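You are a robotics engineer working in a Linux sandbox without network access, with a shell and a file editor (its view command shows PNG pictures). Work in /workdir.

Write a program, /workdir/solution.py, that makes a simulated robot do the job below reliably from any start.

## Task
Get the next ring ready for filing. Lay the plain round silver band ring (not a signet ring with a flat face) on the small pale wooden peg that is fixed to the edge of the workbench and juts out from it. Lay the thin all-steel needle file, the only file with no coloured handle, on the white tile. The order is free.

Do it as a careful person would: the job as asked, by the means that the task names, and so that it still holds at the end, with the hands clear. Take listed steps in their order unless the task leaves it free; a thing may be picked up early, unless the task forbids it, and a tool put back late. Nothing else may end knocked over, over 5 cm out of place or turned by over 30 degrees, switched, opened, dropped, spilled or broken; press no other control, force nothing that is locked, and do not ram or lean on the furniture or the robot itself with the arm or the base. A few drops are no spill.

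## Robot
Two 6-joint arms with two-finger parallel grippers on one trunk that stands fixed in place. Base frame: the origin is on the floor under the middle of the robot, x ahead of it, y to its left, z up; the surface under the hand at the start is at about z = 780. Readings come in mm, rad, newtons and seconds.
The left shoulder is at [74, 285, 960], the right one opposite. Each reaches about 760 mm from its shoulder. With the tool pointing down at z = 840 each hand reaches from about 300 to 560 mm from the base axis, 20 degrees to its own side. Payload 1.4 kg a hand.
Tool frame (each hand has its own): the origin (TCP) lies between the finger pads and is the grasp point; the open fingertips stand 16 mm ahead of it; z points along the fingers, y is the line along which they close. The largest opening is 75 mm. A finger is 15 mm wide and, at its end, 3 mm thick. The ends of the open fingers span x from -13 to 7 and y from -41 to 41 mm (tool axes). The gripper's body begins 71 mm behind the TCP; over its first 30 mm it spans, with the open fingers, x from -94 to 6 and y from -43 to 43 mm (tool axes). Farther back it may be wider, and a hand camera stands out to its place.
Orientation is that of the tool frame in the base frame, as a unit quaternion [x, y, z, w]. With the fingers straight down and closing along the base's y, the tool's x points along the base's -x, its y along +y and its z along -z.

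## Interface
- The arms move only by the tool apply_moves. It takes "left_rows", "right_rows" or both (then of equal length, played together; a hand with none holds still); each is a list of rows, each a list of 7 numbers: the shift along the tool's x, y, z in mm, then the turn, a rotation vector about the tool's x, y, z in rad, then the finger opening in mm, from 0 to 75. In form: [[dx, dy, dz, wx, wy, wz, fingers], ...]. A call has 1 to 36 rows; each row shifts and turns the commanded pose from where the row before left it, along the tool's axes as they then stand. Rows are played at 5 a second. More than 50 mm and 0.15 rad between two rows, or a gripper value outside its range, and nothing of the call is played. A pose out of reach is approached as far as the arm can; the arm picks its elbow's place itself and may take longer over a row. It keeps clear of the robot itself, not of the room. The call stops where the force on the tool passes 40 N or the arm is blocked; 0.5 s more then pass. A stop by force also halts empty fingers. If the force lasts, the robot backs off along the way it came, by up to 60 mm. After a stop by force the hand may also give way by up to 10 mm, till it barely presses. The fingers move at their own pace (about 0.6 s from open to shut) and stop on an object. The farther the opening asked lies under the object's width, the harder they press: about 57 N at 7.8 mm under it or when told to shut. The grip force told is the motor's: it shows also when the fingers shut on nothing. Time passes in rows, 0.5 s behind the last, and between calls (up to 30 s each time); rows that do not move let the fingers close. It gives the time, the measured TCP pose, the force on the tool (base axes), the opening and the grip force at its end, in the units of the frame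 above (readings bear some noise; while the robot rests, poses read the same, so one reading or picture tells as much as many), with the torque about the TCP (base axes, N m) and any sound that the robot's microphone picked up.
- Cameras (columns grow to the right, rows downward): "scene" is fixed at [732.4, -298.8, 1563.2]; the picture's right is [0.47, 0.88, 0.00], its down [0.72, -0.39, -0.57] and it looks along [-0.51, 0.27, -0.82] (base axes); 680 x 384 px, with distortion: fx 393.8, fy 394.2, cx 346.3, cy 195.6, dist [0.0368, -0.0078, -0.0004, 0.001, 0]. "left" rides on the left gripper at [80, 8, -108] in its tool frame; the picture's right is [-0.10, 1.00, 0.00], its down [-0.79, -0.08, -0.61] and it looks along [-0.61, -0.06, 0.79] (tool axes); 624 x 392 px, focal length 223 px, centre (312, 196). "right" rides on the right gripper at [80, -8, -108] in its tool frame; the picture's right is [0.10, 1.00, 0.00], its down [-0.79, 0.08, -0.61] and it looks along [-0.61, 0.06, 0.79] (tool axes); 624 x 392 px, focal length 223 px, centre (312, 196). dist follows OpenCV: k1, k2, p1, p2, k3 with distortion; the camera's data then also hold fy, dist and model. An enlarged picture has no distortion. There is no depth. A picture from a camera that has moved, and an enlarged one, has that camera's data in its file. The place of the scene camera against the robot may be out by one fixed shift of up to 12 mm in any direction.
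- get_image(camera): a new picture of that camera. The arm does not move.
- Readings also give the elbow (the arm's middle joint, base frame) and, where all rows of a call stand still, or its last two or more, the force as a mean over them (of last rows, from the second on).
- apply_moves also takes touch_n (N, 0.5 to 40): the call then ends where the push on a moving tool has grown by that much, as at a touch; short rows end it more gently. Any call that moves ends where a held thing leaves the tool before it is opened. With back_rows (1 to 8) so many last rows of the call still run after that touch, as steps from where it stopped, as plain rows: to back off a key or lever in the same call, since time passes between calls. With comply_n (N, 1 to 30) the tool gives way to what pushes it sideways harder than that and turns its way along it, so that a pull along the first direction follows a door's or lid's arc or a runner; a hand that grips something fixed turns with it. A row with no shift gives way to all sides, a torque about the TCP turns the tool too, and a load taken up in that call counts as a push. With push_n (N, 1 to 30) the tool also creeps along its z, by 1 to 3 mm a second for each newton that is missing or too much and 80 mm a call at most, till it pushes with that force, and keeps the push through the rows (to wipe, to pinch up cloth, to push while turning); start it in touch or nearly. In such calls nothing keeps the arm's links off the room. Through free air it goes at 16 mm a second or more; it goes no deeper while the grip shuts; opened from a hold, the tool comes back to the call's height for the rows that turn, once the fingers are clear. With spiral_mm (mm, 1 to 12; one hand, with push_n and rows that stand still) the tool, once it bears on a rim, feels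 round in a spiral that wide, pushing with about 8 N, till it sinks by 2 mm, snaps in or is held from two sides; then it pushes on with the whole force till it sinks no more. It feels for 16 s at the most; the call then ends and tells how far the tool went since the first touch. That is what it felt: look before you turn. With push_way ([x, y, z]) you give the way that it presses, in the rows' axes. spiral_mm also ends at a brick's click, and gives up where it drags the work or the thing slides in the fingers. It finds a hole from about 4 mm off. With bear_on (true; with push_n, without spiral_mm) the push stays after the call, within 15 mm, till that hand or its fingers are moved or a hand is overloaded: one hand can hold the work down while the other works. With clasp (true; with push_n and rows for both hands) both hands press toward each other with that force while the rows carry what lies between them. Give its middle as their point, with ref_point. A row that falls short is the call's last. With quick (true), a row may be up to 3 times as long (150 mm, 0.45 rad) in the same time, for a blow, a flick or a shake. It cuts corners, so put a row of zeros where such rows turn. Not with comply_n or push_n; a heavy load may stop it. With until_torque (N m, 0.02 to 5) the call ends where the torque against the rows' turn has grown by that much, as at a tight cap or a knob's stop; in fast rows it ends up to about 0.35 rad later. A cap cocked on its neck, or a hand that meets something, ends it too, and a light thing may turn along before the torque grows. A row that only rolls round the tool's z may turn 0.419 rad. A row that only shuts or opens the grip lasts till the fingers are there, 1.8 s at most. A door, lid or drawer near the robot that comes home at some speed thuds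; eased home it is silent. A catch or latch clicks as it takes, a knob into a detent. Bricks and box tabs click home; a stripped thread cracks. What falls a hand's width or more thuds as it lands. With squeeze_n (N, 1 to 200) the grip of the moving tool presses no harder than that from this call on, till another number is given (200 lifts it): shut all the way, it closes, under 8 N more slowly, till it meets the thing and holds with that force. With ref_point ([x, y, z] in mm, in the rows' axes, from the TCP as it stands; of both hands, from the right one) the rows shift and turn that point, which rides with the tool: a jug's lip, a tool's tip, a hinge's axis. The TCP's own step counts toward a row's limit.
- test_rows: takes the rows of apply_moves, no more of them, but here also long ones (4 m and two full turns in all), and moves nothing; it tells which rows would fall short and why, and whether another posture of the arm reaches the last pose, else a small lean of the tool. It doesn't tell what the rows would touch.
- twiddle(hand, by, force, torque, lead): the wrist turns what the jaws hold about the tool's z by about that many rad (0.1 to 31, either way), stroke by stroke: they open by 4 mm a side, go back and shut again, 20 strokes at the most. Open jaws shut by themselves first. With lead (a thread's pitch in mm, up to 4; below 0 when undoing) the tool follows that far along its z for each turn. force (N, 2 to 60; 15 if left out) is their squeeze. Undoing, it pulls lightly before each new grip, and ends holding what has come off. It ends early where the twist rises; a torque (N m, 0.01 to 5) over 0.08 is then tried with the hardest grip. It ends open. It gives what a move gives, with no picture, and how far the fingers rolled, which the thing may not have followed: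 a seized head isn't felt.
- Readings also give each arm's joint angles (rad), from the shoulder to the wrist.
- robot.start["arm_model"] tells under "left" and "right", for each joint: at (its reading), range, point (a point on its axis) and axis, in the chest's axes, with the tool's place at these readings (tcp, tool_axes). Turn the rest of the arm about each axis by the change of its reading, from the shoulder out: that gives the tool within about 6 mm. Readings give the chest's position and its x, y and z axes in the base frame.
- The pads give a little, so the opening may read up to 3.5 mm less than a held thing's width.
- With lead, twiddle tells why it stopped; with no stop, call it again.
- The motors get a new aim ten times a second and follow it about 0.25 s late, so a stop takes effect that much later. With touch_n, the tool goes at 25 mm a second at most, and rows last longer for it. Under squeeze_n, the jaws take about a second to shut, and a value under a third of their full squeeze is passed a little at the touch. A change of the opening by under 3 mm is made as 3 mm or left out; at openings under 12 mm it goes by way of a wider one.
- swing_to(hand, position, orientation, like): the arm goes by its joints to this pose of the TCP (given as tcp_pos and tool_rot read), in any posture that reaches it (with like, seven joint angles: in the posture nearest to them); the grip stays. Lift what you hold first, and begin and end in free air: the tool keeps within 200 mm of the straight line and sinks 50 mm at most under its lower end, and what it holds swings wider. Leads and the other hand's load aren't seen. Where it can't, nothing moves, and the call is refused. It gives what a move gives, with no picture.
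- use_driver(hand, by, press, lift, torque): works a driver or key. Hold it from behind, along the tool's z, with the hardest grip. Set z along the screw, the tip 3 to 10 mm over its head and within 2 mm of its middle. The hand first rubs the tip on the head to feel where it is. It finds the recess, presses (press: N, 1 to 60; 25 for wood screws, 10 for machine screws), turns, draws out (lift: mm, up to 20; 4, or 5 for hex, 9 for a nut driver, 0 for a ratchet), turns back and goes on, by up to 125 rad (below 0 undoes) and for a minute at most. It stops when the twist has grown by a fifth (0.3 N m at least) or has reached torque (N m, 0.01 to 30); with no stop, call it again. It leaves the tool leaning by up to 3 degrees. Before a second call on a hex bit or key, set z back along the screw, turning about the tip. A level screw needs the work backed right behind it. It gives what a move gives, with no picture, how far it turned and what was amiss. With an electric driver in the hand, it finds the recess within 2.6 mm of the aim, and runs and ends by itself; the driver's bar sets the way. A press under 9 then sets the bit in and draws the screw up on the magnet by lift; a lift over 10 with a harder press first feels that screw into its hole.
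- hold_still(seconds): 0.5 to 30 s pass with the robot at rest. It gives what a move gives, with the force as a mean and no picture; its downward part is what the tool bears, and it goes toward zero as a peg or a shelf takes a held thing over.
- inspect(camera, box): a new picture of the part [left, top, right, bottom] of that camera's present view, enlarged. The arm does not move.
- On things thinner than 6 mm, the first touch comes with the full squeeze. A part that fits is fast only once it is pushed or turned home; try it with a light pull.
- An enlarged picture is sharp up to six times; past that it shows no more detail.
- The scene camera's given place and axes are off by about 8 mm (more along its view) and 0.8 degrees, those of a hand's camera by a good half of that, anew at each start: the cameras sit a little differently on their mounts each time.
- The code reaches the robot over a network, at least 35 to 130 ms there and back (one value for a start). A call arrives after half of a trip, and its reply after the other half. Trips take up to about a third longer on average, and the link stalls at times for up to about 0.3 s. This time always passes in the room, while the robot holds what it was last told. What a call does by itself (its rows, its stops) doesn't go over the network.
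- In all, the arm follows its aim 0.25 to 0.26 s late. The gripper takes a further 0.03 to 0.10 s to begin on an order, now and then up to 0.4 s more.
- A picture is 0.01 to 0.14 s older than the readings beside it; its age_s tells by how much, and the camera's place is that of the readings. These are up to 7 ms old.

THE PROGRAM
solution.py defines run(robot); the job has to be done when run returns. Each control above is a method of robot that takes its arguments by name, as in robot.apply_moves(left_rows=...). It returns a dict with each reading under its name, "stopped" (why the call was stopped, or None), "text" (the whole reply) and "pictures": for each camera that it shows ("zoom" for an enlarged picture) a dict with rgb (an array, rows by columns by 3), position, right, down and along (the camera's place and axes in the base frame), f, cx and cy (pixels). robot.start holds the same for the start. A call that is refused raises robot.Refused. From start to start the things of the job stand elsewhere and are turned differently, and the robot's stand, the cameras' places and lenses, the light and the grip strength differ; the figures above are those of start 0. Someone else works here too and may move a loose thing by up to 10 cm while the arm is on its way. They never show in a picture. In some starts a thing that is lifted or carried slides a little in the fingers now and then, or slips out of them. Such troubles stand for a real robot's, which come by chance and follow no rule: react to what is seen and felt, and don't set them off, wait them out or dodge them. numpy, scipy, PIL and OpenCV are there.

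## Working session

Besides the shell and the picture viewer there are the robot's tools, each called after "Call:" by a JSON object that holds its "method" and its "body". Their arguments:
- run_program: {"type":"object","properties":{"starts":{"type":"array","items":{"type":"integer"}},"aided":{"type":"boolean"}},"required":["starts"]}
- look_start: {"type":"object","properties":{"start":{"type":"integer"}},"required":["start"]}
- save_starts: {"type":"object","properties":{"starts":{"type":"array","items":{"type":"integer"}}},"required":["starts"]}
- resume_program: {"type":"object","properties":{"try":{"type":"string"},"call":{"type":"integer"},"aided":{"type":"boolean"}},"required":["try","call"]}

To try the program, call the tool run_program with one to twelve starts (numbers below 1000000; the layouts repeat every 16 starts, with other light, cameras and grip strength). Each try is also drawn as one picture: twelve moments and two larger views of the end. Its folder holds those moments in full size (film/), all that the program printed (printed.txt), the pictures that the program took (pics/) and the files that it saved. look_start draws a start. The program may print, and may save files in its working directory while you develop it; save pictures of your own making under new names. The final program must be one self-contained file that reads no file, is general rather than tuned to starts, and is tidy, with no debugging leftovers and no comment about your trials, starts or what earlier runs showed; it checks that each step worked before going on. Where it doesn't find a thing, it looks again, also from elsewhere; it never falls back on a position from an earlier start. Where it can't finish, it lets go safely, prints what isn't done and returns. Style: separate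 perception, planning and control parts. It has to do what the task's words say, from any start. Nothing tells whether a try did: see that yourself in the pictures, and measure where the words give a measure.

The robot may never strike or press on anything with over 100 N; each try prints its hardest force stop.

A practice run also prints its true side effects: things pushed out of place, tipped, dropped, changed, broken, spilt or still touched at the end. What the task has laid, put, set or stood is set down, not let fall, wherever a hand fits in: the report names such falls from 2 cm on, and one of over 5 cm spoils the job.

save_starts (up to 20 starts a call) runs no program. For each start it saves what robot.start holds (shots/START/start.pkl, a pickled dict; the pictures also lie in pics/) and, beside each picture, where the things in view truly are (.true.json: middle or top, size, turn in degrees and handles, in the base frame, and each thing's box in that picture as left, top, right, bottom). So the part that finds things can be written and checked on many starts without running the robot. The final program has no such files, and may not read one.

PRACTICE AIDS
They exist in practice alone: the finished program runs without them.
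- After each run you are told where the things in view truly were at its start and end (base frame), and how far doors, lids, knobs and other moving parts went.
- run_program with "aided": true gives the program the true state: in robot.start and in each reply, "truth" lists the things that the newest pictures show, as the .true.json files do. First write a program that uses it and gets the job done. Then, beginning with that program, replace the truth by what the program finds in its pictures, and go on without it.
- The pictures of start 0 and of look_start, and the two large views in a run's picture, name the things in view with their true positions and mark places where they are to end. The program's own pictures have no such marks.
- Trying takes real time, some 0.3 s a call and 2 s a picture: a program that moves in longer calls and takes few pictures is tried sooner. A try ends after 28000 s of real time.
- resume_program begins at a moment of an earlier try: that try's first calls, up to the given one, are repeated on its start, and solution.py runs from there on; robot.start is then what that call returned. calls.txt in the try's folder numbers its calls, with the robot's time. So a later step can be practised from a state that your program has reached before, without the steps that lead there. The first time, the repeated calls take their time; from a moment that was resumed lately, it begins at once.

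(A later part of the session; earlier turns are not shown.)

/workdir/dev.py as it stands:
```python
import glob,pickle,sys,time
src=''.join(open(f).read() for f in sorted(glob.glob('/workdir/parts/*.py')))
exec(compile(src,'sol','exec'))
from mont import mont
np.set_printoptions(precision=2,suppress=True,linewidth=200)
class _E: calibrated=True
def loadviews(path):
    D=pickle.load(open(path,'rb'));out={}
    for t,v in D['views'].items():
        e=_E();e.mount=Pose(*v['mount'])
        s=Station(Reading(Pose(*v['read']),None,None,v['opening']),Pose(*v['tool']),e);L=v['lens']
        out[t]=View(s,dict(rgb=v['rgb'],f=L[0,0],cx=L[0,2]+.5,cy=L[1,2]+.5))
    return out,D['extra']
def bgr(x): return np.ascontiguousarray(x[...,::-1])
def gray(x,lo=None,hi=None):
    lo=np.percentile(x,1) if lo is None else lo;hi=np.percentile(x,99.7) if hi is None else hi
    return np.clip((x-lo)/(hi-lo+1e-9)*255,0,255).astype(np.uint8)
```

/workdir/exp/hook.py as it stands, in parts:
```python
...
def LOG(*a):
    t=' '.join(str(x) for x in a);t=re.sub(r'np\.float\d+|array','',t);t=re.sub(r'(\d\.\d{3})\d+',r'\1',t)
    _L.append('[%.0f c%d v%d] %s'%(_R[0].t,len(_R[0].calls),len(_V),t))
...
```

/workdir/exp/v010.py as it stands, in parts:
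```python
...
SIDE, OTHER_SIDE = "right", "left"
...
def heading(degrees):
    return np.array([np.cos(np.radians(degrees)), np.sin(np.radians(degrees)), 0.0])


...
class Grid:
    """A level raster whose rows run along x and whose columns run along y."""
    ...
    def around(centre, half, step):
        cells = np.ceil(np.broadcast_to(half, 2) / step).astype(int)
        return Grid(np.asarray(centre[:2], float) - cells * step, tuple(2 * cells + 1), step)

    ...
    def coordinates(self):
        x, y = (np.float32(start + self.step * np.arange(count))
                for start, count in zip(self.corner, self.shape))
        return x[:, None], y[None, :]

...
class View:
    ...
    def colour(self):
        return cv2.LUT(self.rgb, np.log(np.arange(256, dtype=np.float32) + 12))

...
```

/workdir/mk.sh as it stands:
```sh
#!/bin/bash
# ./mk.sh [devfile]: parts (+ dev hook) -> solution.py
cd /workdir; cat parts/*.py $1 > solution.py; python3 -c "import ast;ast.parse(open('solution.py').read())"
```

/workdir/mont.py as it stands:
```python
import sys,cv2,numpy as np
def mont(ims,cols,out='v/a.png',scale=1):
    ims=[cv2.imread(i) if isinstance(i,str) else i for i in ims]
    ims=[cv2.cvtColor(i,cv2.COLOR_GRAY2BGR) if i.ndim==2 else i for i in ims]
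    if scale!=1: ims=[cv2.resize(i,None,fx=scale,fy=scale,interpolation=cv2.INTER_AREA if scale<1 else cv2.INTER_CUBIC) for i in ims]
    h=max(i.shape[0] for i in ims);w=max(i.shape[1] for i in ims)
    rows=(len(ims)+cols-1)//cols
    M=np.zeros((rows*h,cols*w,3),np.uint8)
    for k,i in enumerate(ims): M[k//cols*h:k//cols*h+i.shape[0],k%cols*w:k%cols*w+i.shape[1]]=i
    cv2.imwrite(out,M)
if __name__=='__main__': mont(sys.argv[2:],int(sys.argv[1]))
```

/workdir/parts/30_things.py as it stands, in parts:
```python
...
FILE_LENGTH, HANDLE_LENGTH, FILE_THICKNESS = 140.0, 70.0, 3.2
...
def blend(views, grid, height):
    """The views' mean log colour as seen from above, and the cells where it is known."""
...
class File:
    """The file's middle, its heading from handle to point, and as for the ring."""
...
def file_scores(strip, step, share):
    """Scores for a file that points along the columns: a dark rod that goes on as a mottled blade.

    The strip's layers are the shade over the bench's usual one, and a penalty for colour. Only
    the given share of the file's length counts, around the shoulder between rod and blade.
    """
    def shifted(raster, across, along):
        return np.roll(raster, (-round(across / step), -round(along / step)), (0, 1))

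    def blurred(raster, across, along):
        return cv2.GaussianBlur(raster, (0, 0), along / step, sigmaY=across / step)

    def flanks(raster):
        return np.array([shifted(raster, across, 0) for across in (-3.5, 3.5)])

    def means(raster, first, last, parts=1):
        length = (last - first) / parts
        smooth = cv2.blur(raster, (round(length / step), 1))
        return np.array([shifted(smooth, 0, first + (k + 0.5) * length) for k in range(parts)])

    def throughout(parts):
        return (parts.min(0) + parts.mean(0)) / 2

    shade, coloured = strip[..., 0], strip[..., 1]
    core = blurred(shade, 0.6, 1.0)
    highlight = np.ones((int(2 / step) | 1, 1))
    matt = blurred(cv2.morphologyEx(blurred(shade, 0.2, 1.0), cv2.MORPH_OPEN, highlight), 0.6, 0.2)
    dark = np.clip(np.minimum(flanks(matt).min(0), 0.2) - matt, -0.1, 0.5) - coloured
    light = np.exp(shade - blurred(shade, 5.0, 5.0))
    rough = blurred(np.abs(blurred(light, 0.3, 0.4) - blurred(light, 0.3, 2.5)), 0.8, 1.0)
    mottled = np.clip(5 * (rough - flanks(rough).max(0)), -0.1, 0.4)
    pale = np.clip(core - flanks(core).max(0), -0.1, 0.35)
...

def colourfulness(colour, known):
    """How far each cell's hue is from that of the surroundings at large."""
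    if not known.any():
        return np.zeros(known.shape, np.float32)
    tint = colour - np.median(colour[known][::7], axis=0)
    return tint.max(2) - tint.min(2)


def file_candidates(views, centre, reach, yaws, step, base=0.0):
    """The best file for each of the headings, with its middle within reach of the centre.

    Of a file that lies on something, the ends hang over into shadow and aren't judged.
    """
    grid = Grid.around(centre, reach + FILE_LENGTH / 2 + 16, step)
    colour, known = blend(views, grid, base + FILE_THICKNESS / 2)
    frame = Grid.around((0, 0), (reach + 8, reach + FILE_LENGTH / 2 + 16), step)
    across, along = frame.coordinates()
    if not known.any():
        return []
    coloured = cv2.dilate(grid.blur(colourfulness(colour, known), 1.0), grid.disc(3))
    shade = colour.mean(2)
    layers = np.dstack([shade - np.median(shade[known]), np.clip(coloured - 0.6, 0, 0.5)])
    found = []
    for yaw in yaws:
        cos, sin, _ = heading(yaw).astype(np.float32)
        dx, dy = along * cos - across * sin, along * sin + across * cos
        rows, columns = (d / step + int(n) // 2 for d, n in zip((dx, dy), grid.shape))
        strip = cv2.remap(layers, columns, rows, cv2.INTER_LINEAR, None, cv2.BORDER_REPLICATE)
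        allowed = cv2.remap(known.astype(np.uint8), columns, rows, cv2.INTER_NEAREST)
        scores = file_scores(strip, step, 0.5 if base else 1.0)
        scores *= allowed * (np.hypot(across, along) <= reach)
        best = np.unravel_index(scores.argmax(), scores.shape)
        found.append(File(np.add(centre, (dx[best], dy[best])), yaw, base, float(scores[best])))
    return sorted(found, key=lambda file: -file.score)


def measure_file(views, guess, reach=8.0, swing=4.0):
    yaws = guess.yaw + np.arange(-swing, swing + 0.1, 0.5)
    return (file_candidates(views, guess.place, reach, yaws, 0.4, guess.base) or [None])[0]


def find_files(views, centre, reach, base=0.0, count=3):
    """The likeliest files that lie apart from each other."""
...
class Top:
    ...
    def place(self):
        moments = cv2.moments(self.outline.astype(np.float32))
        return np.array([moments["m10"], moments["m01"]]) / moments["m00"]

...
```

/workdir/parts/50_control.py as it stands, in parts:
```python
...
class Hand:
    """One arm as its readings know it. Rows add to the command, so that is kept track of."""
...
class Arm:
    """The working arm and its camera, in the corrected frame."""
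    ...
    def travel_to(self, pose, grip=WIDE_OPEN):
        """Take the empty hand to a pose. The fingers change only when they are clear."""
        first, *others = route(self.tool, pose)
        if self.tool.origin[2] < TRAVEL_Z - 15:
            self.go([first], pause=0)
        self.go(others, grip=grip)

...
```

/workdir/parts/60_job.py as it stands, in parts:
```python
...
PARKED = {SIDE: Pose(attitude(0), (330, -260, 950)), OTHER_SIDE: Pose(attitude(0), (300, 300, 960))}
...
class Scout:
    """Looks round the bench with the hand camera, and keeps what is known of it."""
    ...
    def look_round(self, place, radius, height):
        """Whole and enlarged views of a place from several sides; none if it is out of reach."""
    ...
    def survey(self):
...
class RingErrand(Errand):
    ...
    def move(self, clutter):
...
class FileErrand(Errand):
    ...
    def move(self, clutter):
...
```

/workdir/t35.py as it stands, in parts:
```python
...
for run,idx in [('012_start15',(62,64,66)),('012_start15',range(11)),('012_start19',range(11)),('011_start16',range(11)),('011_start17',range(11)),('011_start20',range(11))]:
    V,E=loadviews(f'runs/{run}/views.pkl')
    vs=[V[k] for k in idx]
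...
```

```bash
cd /workdir; cat > t37.py <<'E'
from dev import *
V,E=loadviews('runs/013_start12/views.pkl')
wide=[V[k] for k in (45,47,49)];close=[V[k] for k in (46,48,50)]
f=File(np.array([441.,-111.]),10.,0.)
print(measure_file(wide,f),measure_file(close,f))
c=file_candidates(wide,(400,-170),330,np.arange(0,360,1.5),1.0)
for x in c[:14]: print(x)
print([x for x in c if 5<x.yaw<14])
print(file_candidates(wide,(441,-111),10,np.arange(6,14,1.5),1.0))
g=Grid.around((440,-170),(110,140),0.4)
ims=[]
for vs in (wide,close,[V[k] for k in (52,54,56)]):
    col,kn=blend(vs,g,1.6);ims+=[bgr(gray(col)),cv2.applyColorMap(gray(colourfulness(col,kn),0,1),cv2.COLORMAP_JET)]
mont(ims[0::2]+ims[1::2],3,scale=0.9)
E
python3 t37.py
```

```text
File(place=array([ 442.98, -110.7 ]), yaw=np.float64(8.5), base=0.0, score=0.13889144361019135) File(place=array([ 438.69, -111.77]), yaw=np.float64(9.0), base=0.0, score=0.27505987882614136)
File(place=array([ 466.56, -251.03]), yaw=np.float64(274.5), base=0.0, score=0.210544615983963)
File(place=array([ 466.21, -248.64]), yaw=np.float64(273.0), base=0.0, score=0.16153326630592346)
File(place=array([ 374.09, -206.08]), yaw=np.float64(265.5), base=0.0, score=0.1571967452764511)
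File(place=array([ 438.29, -111.29]), yaw=np.float64(9.0), base=0.0, score=0.147711843252182)
File(place=array([380.23, 101.39]), yaw=np.float64(85.5), base=0.0, score=0.13745203614234924)
File(place=array([379.44, 106.45]), yaw=np.float64(87.0), base=0.0, score=0.13452498614788055)
File(place=array([ 442.65, -110.93]), yaw=np.float64(7.5), base=0.0, score=0.134307861328125)
File(place=array([ 374.68, -213.73]), yaw=np.float64(267.0), base=0.0, score=0.1300862580537796)
File(place=array([ 374.16, -173.04]), yaw=np.float64(94.5), base=0.0, score=0.11092998087406158)
File(place=array([ 372.21, -214.34]), yaw=np.float64(264.0), base=0.0, score=0.08207926154136658)
File(place=array([ 437.9 , -111.11]), yaw=np.float64(10.5), base=0.0, score=0.07883483171463013)
File(place=array([ 421.29, -375.13]), yaw=np.float64(60.0), base=0.0, score=0.07231160998344421)
File(place=array([448., 147.]), yaw=np.float64(90.0), base=0.0, score=0.07149311900138855)
File(place=array([374.58, -86.22]), yaw=np.float64(93.0), base=0.0, score=0.0657423660159111)
[File(place=array([ 438.29, -111.29]), yaw=np.float64(9.0), base=0.0, score=0.147711843252182), File(place=array([ 442.65, -110.93]), yaw=np.float64(7.5), base=0.0, score=0.134307861328125), File(place=array([ 437.9 , -111.11]), yaw=np.float64(10.5), base=0.0, score=0.07883483171463013), File(place=array([ 439.11, -111.59]), yaw=np.float64(6.0), base=0.0, score=0.05878635123372078), File(place=array([ 371.62, -224.08]), yaw=np.float64(12.0), base=0.0, score=0.058120615780353546), File(place=array([ 376.98, -219.75]), yaw=np.float64(13.5), base=0.0, score=0.017520079389214516)]
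[File(place=array([ 438.04, -111.47]), yaw=np.float64(9.0), base=0.0, score=0.14615075290203094), File(place=array([ 442.98, -110.74]), yaw=np.float64(7.5), base=0.0, score=0.12794159352779388), File(place=array([ 438.05, -111.55]), yaw=np.float64(10.5), base=0.0, score=0.08010481297969818), File(place=array([ 441.99, -110.9 ]), yaw=np.float64(6.0), base=0.0, score=0.05821552500128746), File(place=array([ 350.84, -148.57]), yaw=np.float64(12.0), base=0.0, score=0.0), File(place=array([ 351.85, -150.91]), yaw=np.float64(13.5), base=0.0, score=0.0)]
```

View /workdir/v/a.png

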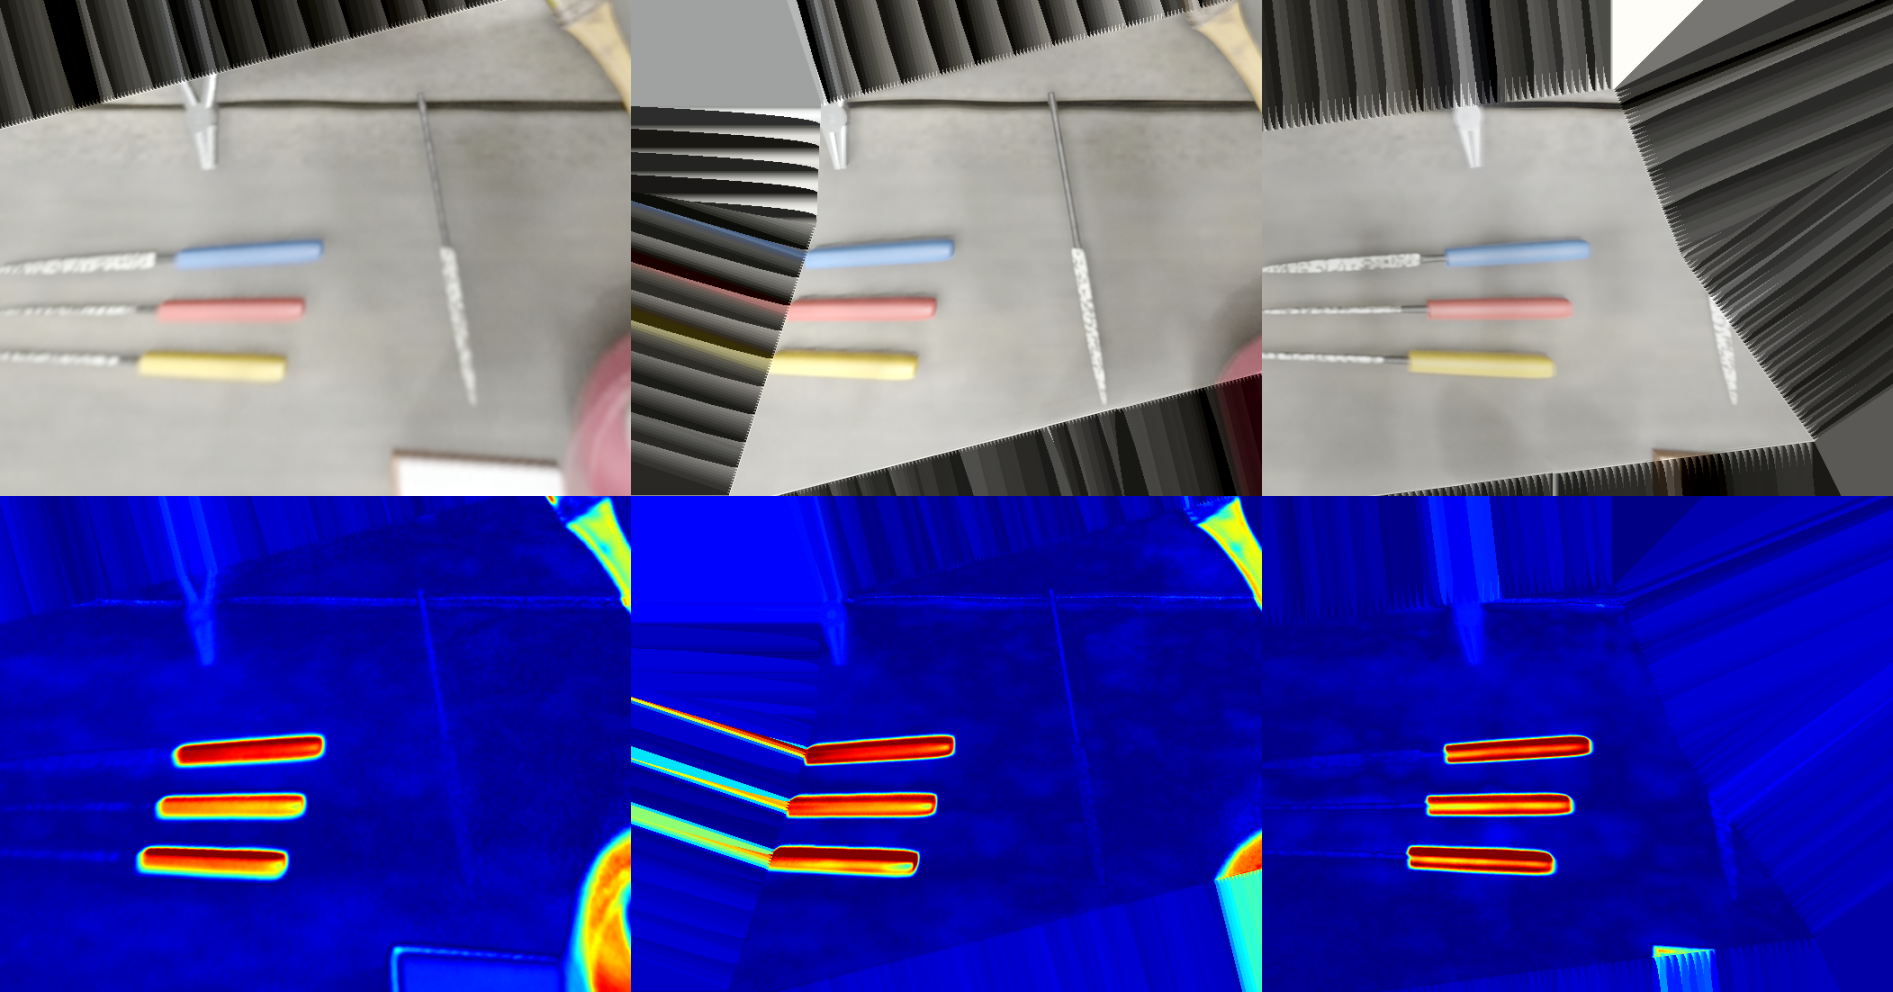

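```bash
cd /workdir; cat > cases2.py <<'E'
from dev import *
import re,os
PAT=r'v(\d+)\] (measured|sight file) File\(place=\(\[ *([-\d.]+) *, *([-\d.]+) *\]\), yaw=\(([-\d.]+)\), base=([\d.]+), score=([\d.]+)'
def run_cases(run):
    """(kind, name, view indices, truth)"""
    out=[];last=None;lines=open(f'{run}/log.txt').read().split('\n');pend=[]
    for l in lines:
        m=re.search(PAT,l)
        if not m: continue
        k=int(m.group(1));f=File(np.array([float(m.group(3)),float(m.group(4))]),float(m.group(5)),float(m.group(6)),float(m.group(7)))
        if k>128: break
        if m.group(2)=='measured':
            good=f.score>0.27 and not(440<f.place[0]<500 and f.place[1]<-220)
            if good:
                for kk in sorted(set(pend)-{k}): out.append(('wide',kk,[kk-6,kk-4,kk-2],f))
                pend=[];last=f
                out.append(('tile' if f.base==6 else 'close',k,[k-5,k-3,k-1],f))
            elif not pend: pend.append(k)
        elif f.score>0.05 and last: out.append(('sight',k,[k-1],last))
    if run.endswith('013_start12'):
        t=File(np.array([438.7,-111.8]),9.,0.)
        out=[c for c in out if c[1]<46]+[('wide',51,[45,47,49],t),('close',51,[46,48,50],t),('none',57,[52,54,56],File(np.array([465.,-253.]),274.,0.))]
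    return out
RUNS=sorted(glob.glob('runs/009_*')+glob.glob('runs/01[0-9]_*'))
E
cat > t38.py <<'E'
# cache strips for quick tuning
from cases2 import *
import pickle
out=[]
for run in RUNS:
    V,E=loadviews(run+'/views.pkl')
    for kind,k,idx,f in run_cases(run):
        if max(idx)>=len(V): continue
        vs=[V[i] for i in idx]
        if kind in('close','tile','sight') and vs[0].lens[0,0]<240: print('skip',run,kind,k);continue
        out.append((run,kind,k,idx,f))
    del V
pickle.dump([(r,kd,k,i,(f.place,f.yaw,f.base,f.score)) for r,kd,k,i,f in out],open('fc.pkl','wb'))
import collections;print(collections.Counter(c[1] for c in out))
E
time python3 t38.py
```

```text
Traceback (most recent call last):
  File "/workdir/t38.py", line 9, in <module>
    vs=[V[i] for i in idx]
        ~^^^
KeyError: 80

real	0m0.807s
user	0m0.893s
sys	0m0.115s
```

```bash
cd /workdir; cat > t38.py <<'E'
from cases2 import *
import pickle,sys,collections
from multiprocessing import Pool
cv2.setNumThreads(1)
FULL=len(sys.argv)>1
def one(run):
    V,E=loadviews(run+'/views.pkl');out=[]
    cs=[c for c in run_cases(run) if all(i in V for i in c[2])]
    first=next((c[3] for c in cs if c[0]=='close'),None)
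    if FULL and first and run[5:8] in('011','013'): cs.append(('sweep',11,list(range(11)),first))
    for kind,k,idx,f in cs:
        vs=[V[i] for i in idx]
        if kind in('wide','sweep'):
            if not FULL: continue
            r=find_files(vs,(400,-170),330,0.,4)
            t=[x for x in r if np.linalg.norm(x.place-f.place)<15 and abs((x.yaw-f.yaw+180)%360-180)<10]
            o=[x for x in r if not any(x is y for y in t)]
            out.append((kind,run[5:],k,max([x.score for x in t],default=measure_file(vs,f).score if measure_file(vs,f) else -1),bool(t),[(np.round(x.place).astype(int).tolist(),int(x.yaw),round(x.score,2)) for x in o[:2]]))
        elif kind=='none': out.append((kind,run[5:],k,max(measure_file(vs,File(f.place,f.yaw,b),15,10).score for b in (0,4,8,12)),0,0))
        else:
            m=measure_file(vs,f,10,3);out.append((kind,run[5:],k,m.score,round(float(np.linalg.norm(m.place-f.place)),1),round(float(m.yaw-f.yaw),1)))
    return out
with Pool(2) as p: R=sum(p.map(one,RUNS,1),[])
for kind in('close','tile','sight','none'):
    x=sorted([r for r in R if r[0]==kind],key=lambda r:r[3])
    print(kind,len(x),'median %.2f'%np.median([r[3] for r in x]),[(r[1],r[2],round(r[3],2),r[4]) for r in x[:5]],'maxyaw',max(abs(r[5]) for r in x))
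for r in R:
    if r[0] in('wide','sweep'): print(r[0],r[1],r[2],round(r[3],2),r[4],r[5])
E
time python3 t38.py 1
```

```text
close 61 median 0.44 [('013_start12', 51, 0.27, 0.4), ('012_start15', 77, 0.28, 0.0), ('012_start4', 79, 0.28, 0.0), ('012_start13', 67, 0.3, 1.3), ('013_start1', 57, 0.31, 0.0)] maxyaw 2.0
tile 23 median 0.41 [('013_start15', 82, 0.25, 0.4), ('010_start8', 66, 0.37, 0.6), ('013_start5', 108, 0.38, 0.4), ('012_start15', 88, 0.39, 0.0), ('013_start1', 68, 0.39, 0.0)] maxyaw 2.5
sight 103 median 0.40 [('012_start19', 77, 0.11, 0.6), ('012_start4', 81, 0.12, 2.8), ('012_start19', 75, 0.14, 1.6), ('011_start19', 121, 0.2, 0.8), ('012_start2', 69, 0.2, 0.9)] maxyaw 2.5
none 1 median 0.28 [('013_start12', 57, 0.28, 0)] maxyaw 0
wide 009_start3 49 0.38 True [([314, -239], 197, 0.19), ([371, -213], 268, 0.16)]
sweep 011_start14 11 0.46 True [([466, -254], 273, 0.22), ([383, 101], 85, 0.21)]
sweep 011_start15 11 0.33 True [([468, -251], 274, 0.16), ([379, 101], 87, 0.15)]
wide 011_start16 49 0.32 True [([315, -239], 196, 0.18), ([359, -229], 10, 0.1)]
sweep 011_start16 11 0.36 True [([465, -249], 274, 0.16), ([475, -410], 182, 0.14)]
sweep 011_start17 11 0.26 True [([463, -252], 274, 0.15), ([379, 105], 86, 0.14)]
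sweep 011_start18 11 0.48 True [([380, 103], 86, 0.22), ([465, -252], 274, 0.2)]
wide 011_start19 51 0.47 True [([311, -241], 196, 0.19), ([371, -216], 268, 0.17)]
wide 011_start19 113 0.34 True [([372, 106], 87, 0.21), ([464, -249], 274, 0.2)]
sweep 011_start19 11 0.47 True [([372, 106], 87, 0.2), ([478, -408], 181, 0.17)]
sweep 011_start20 11 0.47 True [([464, -247], 273, 0.21), ([378, 80], 86, 0.19)]
wide 011_start21 51 0.42 True [([311, -238], 195, 0.18), ([373, -222], 13, 0.13)]
sweep 011_start21 11 0.41 True [([463, -249], 274, 0.24), ([377, 107], 86, 0.18)]
wide 012_start13 61 0.28 True [([310, -240], 195, 0.16), ([480, -410], 181, 0.15)]
wide 012_start15 61 0.28 True [([378, 100], 87, 0.15), ([366, -216], 183, 0.11)]
wide 012_start19 67 0.37 True [([374, 103], 87, 0.24), ([464, -250], 274, 0.23)]
wide 012_start2 61 0.4 True [([381, 105], 86, 0.25), ([665, -226], 92, 0.2)]
wide 012_start4 61 0.19 True [([378, 81], 86, 0.22), ([448, 157], 273, 0.2)]
wide 012_start9 63 0.48 True [([373, 1], 93, 0.2), ([476, -413], 182, 0.19)]
wide 012_start9 79 0.42 True [([378, 104], 86, 0.23), ([312, -243], 195, 0.22)]
wide 013_start1 51 0.29 True [([311, -238], 195, 0.15), ([372, -207], 267, 0.14)]
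sweep 013_start1 11 0.36 True [([463, -250], 274, 0.18), ([379, 105], 86, 0.15)]
wide 013_start10 51 0.37 True [([314, -240], 196, 0.17), ([365, -214], 183, 0.14)]
wide 013_start10 67 0.32 True [([312, -241], 196, 0.22), ([466, -250], 274, 0.2)]
sweep 013_start10 11 0.39 True [([465, -250], 274, 0.18), ([378, 106], 86, 0.17)]
wide 013_start12 51 0.14 True [([466, -252], 273, 0.23), ([375, -214], 267, 0.18)]
sweep 013_start12 11 0.31 True [([380, 102], 86, 0.15), ([380, 77], 86, 0.15)]
wide 013_start15 65 0.24 True [([297, -247], 6, 0.17), ([378, 77], 87, 0.15)]
sweep 013_start15 11 0.33 True [([467, -252], 274, 0.18), ([478, -411], 182, 0.15)]
wide 013_start5 91 0.43 True [([376, 83], 86, 0.21), ([471, -408], 182, 0.17)]
sweep 013_start5 11 0.42 True [([377, 108], 86, 0.2), ([463, -248], 273, 0.2)]
wide 013_start7 51 0.35 True [([314, -239], 196, 0.18), ([375, -30], 87, 0.16)]
sweep 013_start7 11 0.45 True [([376, 105], 87, 0.2), ([376, 80], 87, 0.19)]
real	2m39.275s
user	4m55.478s
sys	0m4.217s
```

```bash
cd /workdir; cat > t39.py <<'E'
from cases2 import *
sel=[('013_start12',51),('012_start15',77),('012_start4',79),('012_start13',67),('013_start15',82),('012_start19',77),('012_start4',81),('012_start19',75),('012_start2',69),('012_start4',61),('013_start7',51)]
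ims=[]
for run,k in sel:
    V,E=loadviews(f'runs/{run}/views.pkl')
    for kind,kk,idx,f in run_cases('runs/'+run):
        if kk!=k: continue
        vs=[V[i] for i in idx];step=0.25
        g=Grid.around(f.place,100,step);col,kn=blend(vs,g,f.base+1.6)
        a,l=Grid.around((0,0),(12,88),step).coordinates();c,s,_=heading(f.yaw).astype(np.float32)
        dx,dy=l*c-a*s,l*s+a*c
        st=cv2.remap(col,dy/step+int(g.shape[1])//2,dx/step+int(g.shape[0])//2,cv2.INTER_LINEAR)
        im=bgr(gray(st,3,5.6));cv2.putText(im,f'{run} {kind} {k}',(2,12),0,0.45,(0,255,255));ims.append(im)
        sh=st.mean(2);prof=sh[:,int((88-60)/step):int((88-10)/step)].mean(1);print(run,kind,np.round(prof[28:69:2]-np.median(prof),2))
mont(ims,2,scale=1.3)
E
python3 t39.py
```

```text
013_start12 wide [ 0.14  0.14  0.14  0.14  0.1   0.02 -0.06 -0.08 -0.03 -0.02 -0.09 -0.18 -0.19 -0.14 -0.08 -0.05 -0.04 -0.04 -0.04 -0.03 -0.03]
013_start12 close [ 0.09  0.08  0.06  0.05  0.04 -0.03 -0.29 -0.33 -0.01  0.11 -0.15 -0.46 -0.4  -0.24 -0.18 -0.16 -0.13 -0.1  -0.08 -0.05 -0.03]
012_start15 close [-0.   -0.01 -0.02 -0.01 -0.05 -0.23 -0.51 -0.48 -0.38 -0.51 -0.67 -0.41 -0.14 -0.04  0.01  0.07  0.12  0.16  0.18  0.21  0.23]
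012_start4 close [ 0.04  0.05  0.04 -0.   -0.04 -0.17 -0.37 -0.23 -0.11 -0.26 -0.43 -0.37 -0.09 -0.07 -0.09 -0.13 -0.14 -0.14 -0.12 -0.09 -0.04]
012_start13 close [-0.03 -0.03 -0.03 -0.03 -0.03 -0.09 -0.35 -0.55 -0.6  -0.68 -0.92 -0.99 -0.75 -0.51 -0.38 -0.3  -0.25 -0.2  -0.15 -0.1  -0.05]
013_start15 tile [ 0.22  0.2   0.18  0.16  0.13  0.03 -0.18 -0.17 -0.28 -0.43 -0.38 -0.26 -0.38 -0.46 -0.32 -0.3  -0.34 -0.35 -0.24 -0.11 -0.08]
012_start19 sight [-0.02 -0.04 -0.07 -0.11 -0.14 -0.19 -0.26  0.01  0.02 -0.19  0.18 -0.14 -0.27 -0.23 -0.21 -0.17 -0.14 -0.1  -0.07 -0.05 -0.03]
012_start4 sight [ 0.02  0.03  0.03  0.04  0.06  0.05 -0.46 -0.2   0.08  0.03  0.24 -0.19 -0.05 -0.06 -0.06 -0.05 -0.03 -0.01 -0.01 -0.01 -0.01]
012_start19 sight [-0.06 -0.08 -0.1  -0.13 -0.14 -0.29 -0.34  0.12  0.25 -0.06  0.2  -0.32 -0.27 -0.23 -0.21 -0.17 -0.13 -0.1  -0.07 -0.05 -0.03]
012_start2 sight [-0.03 -0.05 -0.08 -0.1  -0.13 -0.26  0.14  0.41  0.11  0.02 -0.21 -0.37 -0.29 -0.26 -0.21 -0.17 -0.13 -0.08 -0.05 -0.03 -0.02]
012_start4 wide [ 0.04  0.05  0.04  0.01 -0.04 -0.14 -0.2  -0.14 -0.1  -0.22 -0.34 -0.28 -0.13 -0.07 -0.08 -0.09 -0.09 -0.08 -0.08 -0.07 -0.06]
013_start7 wide [-0.04 -0.04 -0.03 -0.02 -0.11 -0.35 -0.54 -0.52 -0.55 -0.8  -0.88 -0.56 -0.24 -0.14 -0.14 -0.13 -0.1  -0.07 -0.05 -0.04 -0.02]
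```

View /workdir/v/a.png

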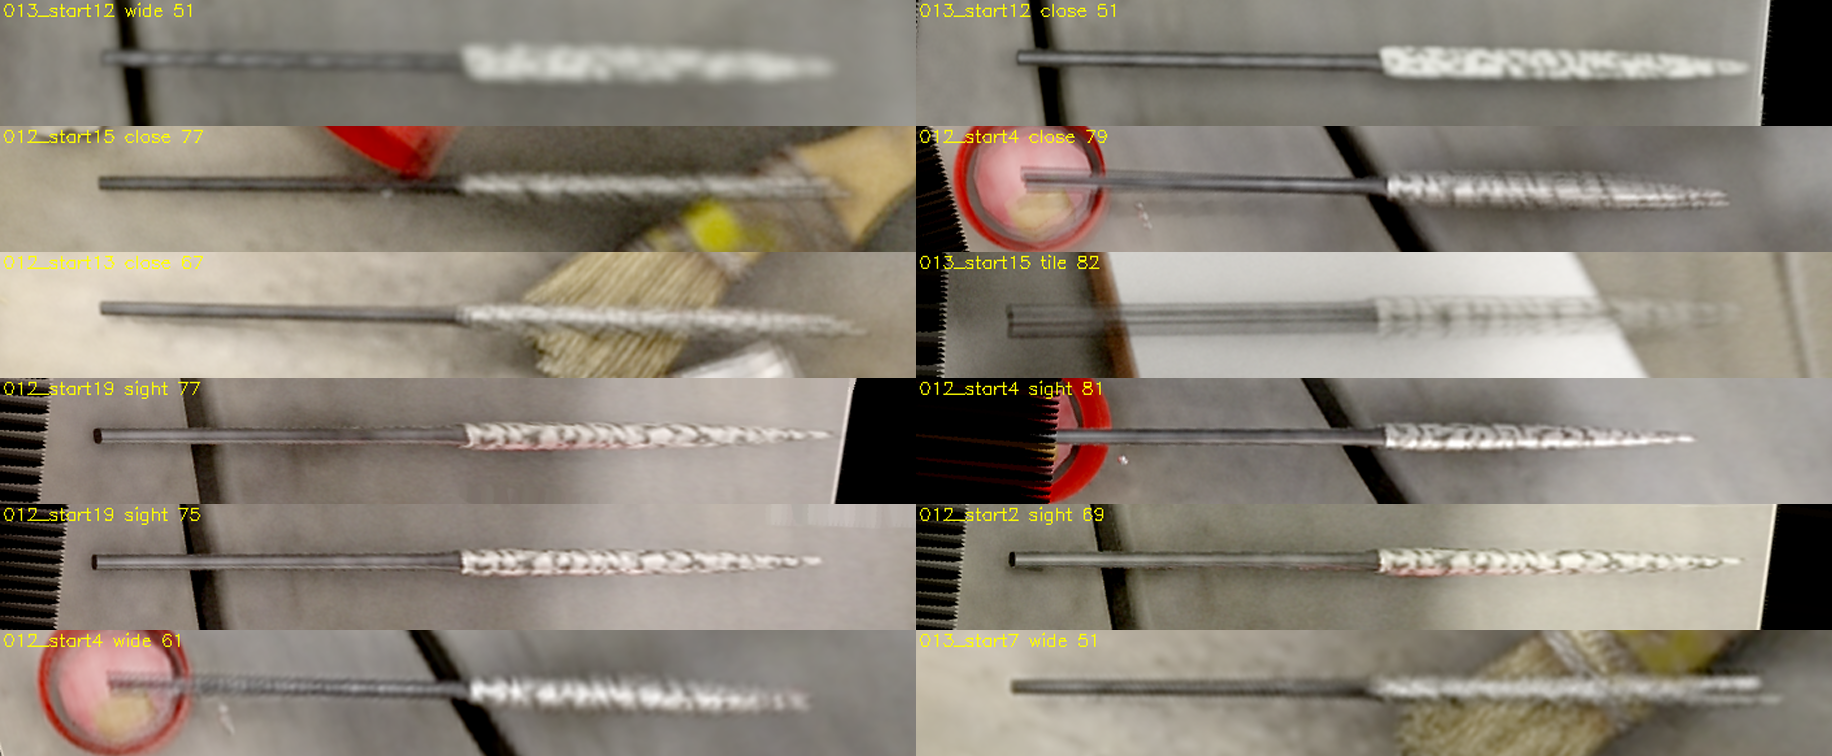

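```bash
cd /workdir; cp parts/30_things.py exp/30_before.py; python3 - <<'E'
def sub(p,old,new):
    s=open(p).read();assert s.count(old)==1,(p,old,s.count(old));open(p,'w').write(s.replace(old,new))
P='parts/30_things.py'
s=open(P).read()
a=s.index('    shade, coloured = strip[..., 0], strip[..., 1]');b=s.index('def colourfulness')
s=s[:a]+'''    def over_flanks(raster):
        return raster - flanks(raster).max(0)

    shade, coloured = strip[..., 0], strip[..., 1]
    core = blurred(shade, 0.6, 1.0)
    pale = np.clip(over_flanks(core), -0.1, 0.35)
    highlight = np.ones((int(2 / step) | 1, 1))
    matt = blurred(cv2.morphologyEx(blurred(shade, 0.2, 1.0), cv2.MORPH_OPEN, highlight), 0.6, 0.2)
    dark = np.minimum(flanks(matt).min(0), 0.2) - matt
    streaks = blurred(np.abs(blurred(shade, 0.2, 3.0) - blurred(shade, 1.0, 3.0)), 0.8, 0.2)
    sheen = 3 * over_flanks(streaks) - np.maximum(pale, 0)
    round_steel = np.clip(np.maximum(dark, sheen), -0.1, 0.5)
    light = np.exp(shade - blurred(shade, 5.0, 5.0))
    rough = blurred(np.abs(blurred(light, 0.3, 0.4) - blurred(light, 0.3, 2.5)), 0.8, 1.0)
    mottled = np.clip(5 * over_flanks(rough), -0.1, 0.4)
    cut_steel = (np.maximum(pale, mottled) + mottled) / 2
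    butt, shoulder = -FILE_LENGTH / 2, HANDLE_LENGTH - FILE_LENGTH / 2
    rod = throughout(means(round_steel, shoulder - share * HANDLE_LENGTH, shoulder, 3))
    rod -= np.maximum(means(round_steel, butt - 14, butt)[0], 0)
    blade = throughout(means(cut_steel, shoulder, shoulder + share * 48, 3))
    change = np.diff(means(core, shoulder - 8, shoulder + 8, 2), axis=0)[0]
    bare = np.clip(2 - 3 * means(coloured, butt, shoulder)[0], 0, 1)
    both = np.sqrt(np.maximum(rod, 0) * np.maximum(blade, 0))
    return both * bare * (0.6 + 0.5 * np.tanh(change / 0.6))


'''+s[b:]
s=s.replace('''

    def over_flanks(raster):''','''

    def over_flanks(raster):''')
open(P,'w').write(s)
sub(P,"np.clip(coloured - 0.6, 0, 0.5)])","np.clip(coloured / 0.3 - 1, 0, 1)])")
sub(P,'''    """Scores for a file that points along the columns: a dark rod that goes on as a mottled blade.

    The strip's layers are the shade over the bench's usual one, and a penalty for colour. Only
''','''    """Scores for a file that points along the columns: a bare rod that goes on as a mottled blade.

    The strip's layers are the shade over the bench's usual one, and whether there is colour. Only
''')
E
time python3 t38.py 1
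```

```text
close 61 median 0.44 [('012_start13', 67, 0.3, 1.3), ('013_start1', 57, 0.31, 0.4), ('012_start15', 77, 0.33, 0.9), ('011_start17', 41, 0.34, 0.8), ('013_start7', 57, 0.36, 0.4)] maxyaw 1.0
tile 23 median 0.41 [('013_start15', 82, 0.24, 0.6), ('010_start8', 66, 0.37, 0.6), ('013_start5', 108, 0.38, 0.0), ('012_start15', 88, 0.39, 0.0), ('011_start21', 68, 0.39, 0.4)] maxyaw 3.0
sight 103 median 0.40 [('012_start2', 71, 0.24, 1.6), ('012_start19', 77, 0.24, 1.2), ('013_start7', 61, 0.25, 9.7), ('012_start13', 71, 0.26, 9.7), ('012_start9', 89, 0.27, 0.9)] maxyaw 3.0
none 1 median 0.13 [('013_start12', 57, 0.13, 0)] maxyaw 0
wide 009_start3 49 0.38 True [([470, -408], 186, 0.3), ([661, -328], 283, 0.26)]
sweep 011_start14 11 0.45 True [([383, 102], 85, 0.19), ([474, -413], 180, 0.18)]
sweep 011_start15 11 0.33 True [([379, 101], 87, 0.14), ([491, -249], 84, 0.11)]
wide 011_start16 49 0.31 True [([662, -359], 281, 0.2), ([315, -239], 196, 0.19)]
sweep 011_start16 11 0.35 True [([475, -410], 182, 0.15), ([378, 104], 86, 0.14)]
sweep 011_start17 11 0.26 True [([379, 105], 86, 0.14), ([473, -409], 181, 0.13)]
sweep 011_start18 11 0.47 True [([489, -249], 84, 0.22), ([380, 103], 86, 0.22)]
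wide 011_start19 51 0.47 True [([311, -241], 196, 0.19), ([373, -362], 267, 0.17)]
wide 011_start19 113 0.45 True [([373, 104], 87, 0.21), ([372, -212], 268, 0.18)]
sweep 011_start19 11 0.46 True [([373, 104], 87, 0.19), ([487, -244], 85, 0.18)]
sweep 011_start20 11 0.46 True [([470, -409], 181, 0.19), ([488, -246], 84, 0.19)]
wide 011_start21 51 0.42 True [([666, -324], 284, 0.24), ([672, -352], 100, 0.22)]
sweep 011_start21 11 0.4 True [([377, 107], 86, 0.18), ([474, -408], 180, 0.17)]
wide 012_start13 61 0.28 True [([487, -425], 350, 0.22), ([498, -427], 173, 0.19)]
wide 012_start15 61 0.29 True [([296, -247], 6, 0.17), ([225, -150], 290, 0.16)]
wide 012_start19 67 0.44 True [([372, 136], 275, 0.19), ([371, -187], 267, 0.18)]
wide 012_start2 61 0.45 True [([381, 105], 86, 0.25), ([665, -226], 92, 0.2)]
wide 012_start4 61 0.2 True [([448, 142], 274, 0.21), ([373, -214], 267, 0.18)]
wide 012_start9 63 0.47 True [([375, -375], 267, 0.22), ([476, -412], 181, 0.21)]
wide 012_start9 79 0.43 True [([312, -243], 195, 0.22), ([375, -332], 267, 0.2)]
wide 013_start1 51 0.29 True [([266, -298], 290, 0.17), ([311, -238], 195, 0.15)]
sweep 013_start1 11 0.35 True [([487, -246], 84, 0.15), ([464, -236], 88, 0.15)]
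wide 013_start10 51 0.37 True [([656, -333], 283, 0.25), ([314, -240], 196, 0.18)]
wide 013_start10 67 0.32 True [([310, -241], 195, 0.23), ([377, 79], 86, 0.17)]
sweep 013_start10 11 0.38 True [([477, -409], 181, 0.17), ([378, 106], 86, 0.16)]
wide 013_start12 51 0.16 True [([375, -214], 267, 0.18), ([380, 104], 86, 0.15)]
sweep 013_start12 11 0.3 True [([479, -411], 181, 0.14), ([380, 77], 86, 0.14)]
wide 013_start15 65 0.26 True [([507, -416], 349, 0.21), ([297, -247], 8, 0.19)]
sweep 013_start15 11 0.33 True [([478, -411], 182, 0.16), ([378, 75], 87, 0.13)]
wide 013_start5 91 0.42 True [([377, -414], 348, 0.26), ([377, 82], 86, 0.21)]
sweep 013_start5 11 0.42 True [([377, 108], 86, 0.17), ([474, -408], 180, 0.15)]
wide 013_start7 51 0.34 True [([429, -412], 350, 0.2), ([314, -239], 196, 0.18)]
sweep 013_start7 11 0.44 True [([376, 80], 87, 0.19), ([488, -246], 85, 0.19)]
real	3m17.953s
user	6m11.638s
sys	0m3.554s
```

```bash
cd /workdir; cat > exp/neg.py <<'E'

def _run(robot):
    arm=Arm(robot);scout=Scout(arm)
    Hand(robot,OTHER_SIDE).move([PARKED[OTHER_SIDE]]);scout.survey()
    for place in [(314,-239),(373,-214),(373,-340),(377,-414),(470,-408),(489,-249),(464,-240),(375,-30),(378,100),(448,142),(266,-298),(225,-170),(330,-50)]:
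        n=len(_V);scout.look_round(np.array(place,float),85,0);LOG('neg',place,n,len(_V))
    arm.travel_to(PARKED[SIDE])
E
./mk.sh "exp/hook.py exp/neg.py"; grep -E "holds|settled|measured Ring" runs/009_start5/log.txt runs/011_start21/log.txt runs/007_start5/log.txt | cut -c1-200 | head -20; grep -E "holds|settled|measured Ring" runs/013_start15/log.txt | head -8 | cut -c1-200
```

```text
runs/009_start5/log.txt:[68 c49 v23] measured Ring(place=([ 207. , -141.2]), base=(-2.0), score=0.372)
runs/009_start5/log.txt:[68 c82 v23] holds [(50, -25, 33, (2.7)), (-10, -25, 34, (7.3))]
runs/009_start5/log.txt:[83 c90 v25] settled 13 [ 0.4 -0.4  1. ]
runs/009_start5/log.txt:[90 c97 v27] settled 0 [ 0.7 -0.1  0.8]
runs/009_start5/log.txt:[127 c126 v35] measured Ring(place=([ 194.6, -163.8]), base=(10.0), score=0.374)
runs/009_start5/log.txt:[135 c138 v41] holds [((106.0), 22, 20, (0.0)), (10, 22, 24, (3.2))]
runs/009_start5/log.txt:[157 c155 v49] holds [((106.0), 22, 20, (0.0)), (10, 22, 24, (3.2))]
runs/009_start5/log.txt:[179 c172 v57] holds [((106.0), 22, 20, (0.0)), (10, 22, 24, (3.2))]
runs/009_start5/log.txt:[202 c189 v65] holds [((106.0), 22, 20, (0.0)), (10, 22, 24, (3.2))]
runs/009_start5/log.txt:[224 c206 v73] holds [((106.0), 22, 20, (0.0)), (10, 22, 24, (3.2))]
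runs/009_start5/log.txt:[339 c284 v95] holds [((104.5), 22, 20, (0.0)), (10, 22, 24, (3.2))]
runs/009_start5/log.txt:[455 c361 v117] holds [((103.0), 22, 20, (0.0)), (10, 22, 24, (3.2))]
runs/009_start5/log.txt:[479 c378 v125] holds [((103.0), 22, 20, (0.0)), (10, 22, 24, (3.2))]
runs/011_start21/log.txt:[63 c49 v23] measured Ring(place=([ 207.5, -141. ]), base=(-0.5), score=0.376)
runs/011_start21/log.txt:[63 c63 v23] holds [(50, -25, 33, (2.7)), (20, -25, 42, (0.1))]
runs/011_start21/log.txt:[76 c71 v25] settled 13 [-1.1 -1.  -0. ]
runs/011_start21/log.txt:[84 c78 v27] settled 0 [ 0.4 -1.2  1.1]
runs/011_start21/log.txt:[118 c107 v35] measured Ring(place=([ 194.8, -163.3]), base=(10.0), score=0.381)
runs/011_start21/log.txt:[127 c119 v41] holds [((106.0), 22, 20, (0.0)), (10, 22, 18, (3.2))]
runs/011_start21/log.txt:[168 c150 v57] holds [((107.5), 22, 14, (0.0)), (10, 22, 18, (3.2))]
[67 c49 v23] measured Ring(place=([ 279., -127.]), base=(-0.5), score=0.372)
[67 c51 v23] holds [(80, -25, 33, 0.0), (20, -25, 42, (0.3))]
[88 c68 v31] measured Ring(place=([ 282., -130.]), base=(8.5), score=0.020)
[98 c78 v37] measured Ring(place=([ 288.5, -156. ]), base=(-0.5), score=0.372)
[98 c80 v37] holds [(100, -25, 26, (15.8)), (20, -25, 42, (0.3))]
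[114 c88 v39] settled 13 [-0.4  0.6  1.5] [-0.9 -0.2  0.4]
[122 c95 v41] settled 0 [0.4 0.5 0.2] [-3.2 -1.  -1.3]
[158 c124 v49] measured Ring(place=([ 198.1, -170.3]), base=(10.0), score=0.363)grep: runs/007_start5/log.txt: No such file or directory
```

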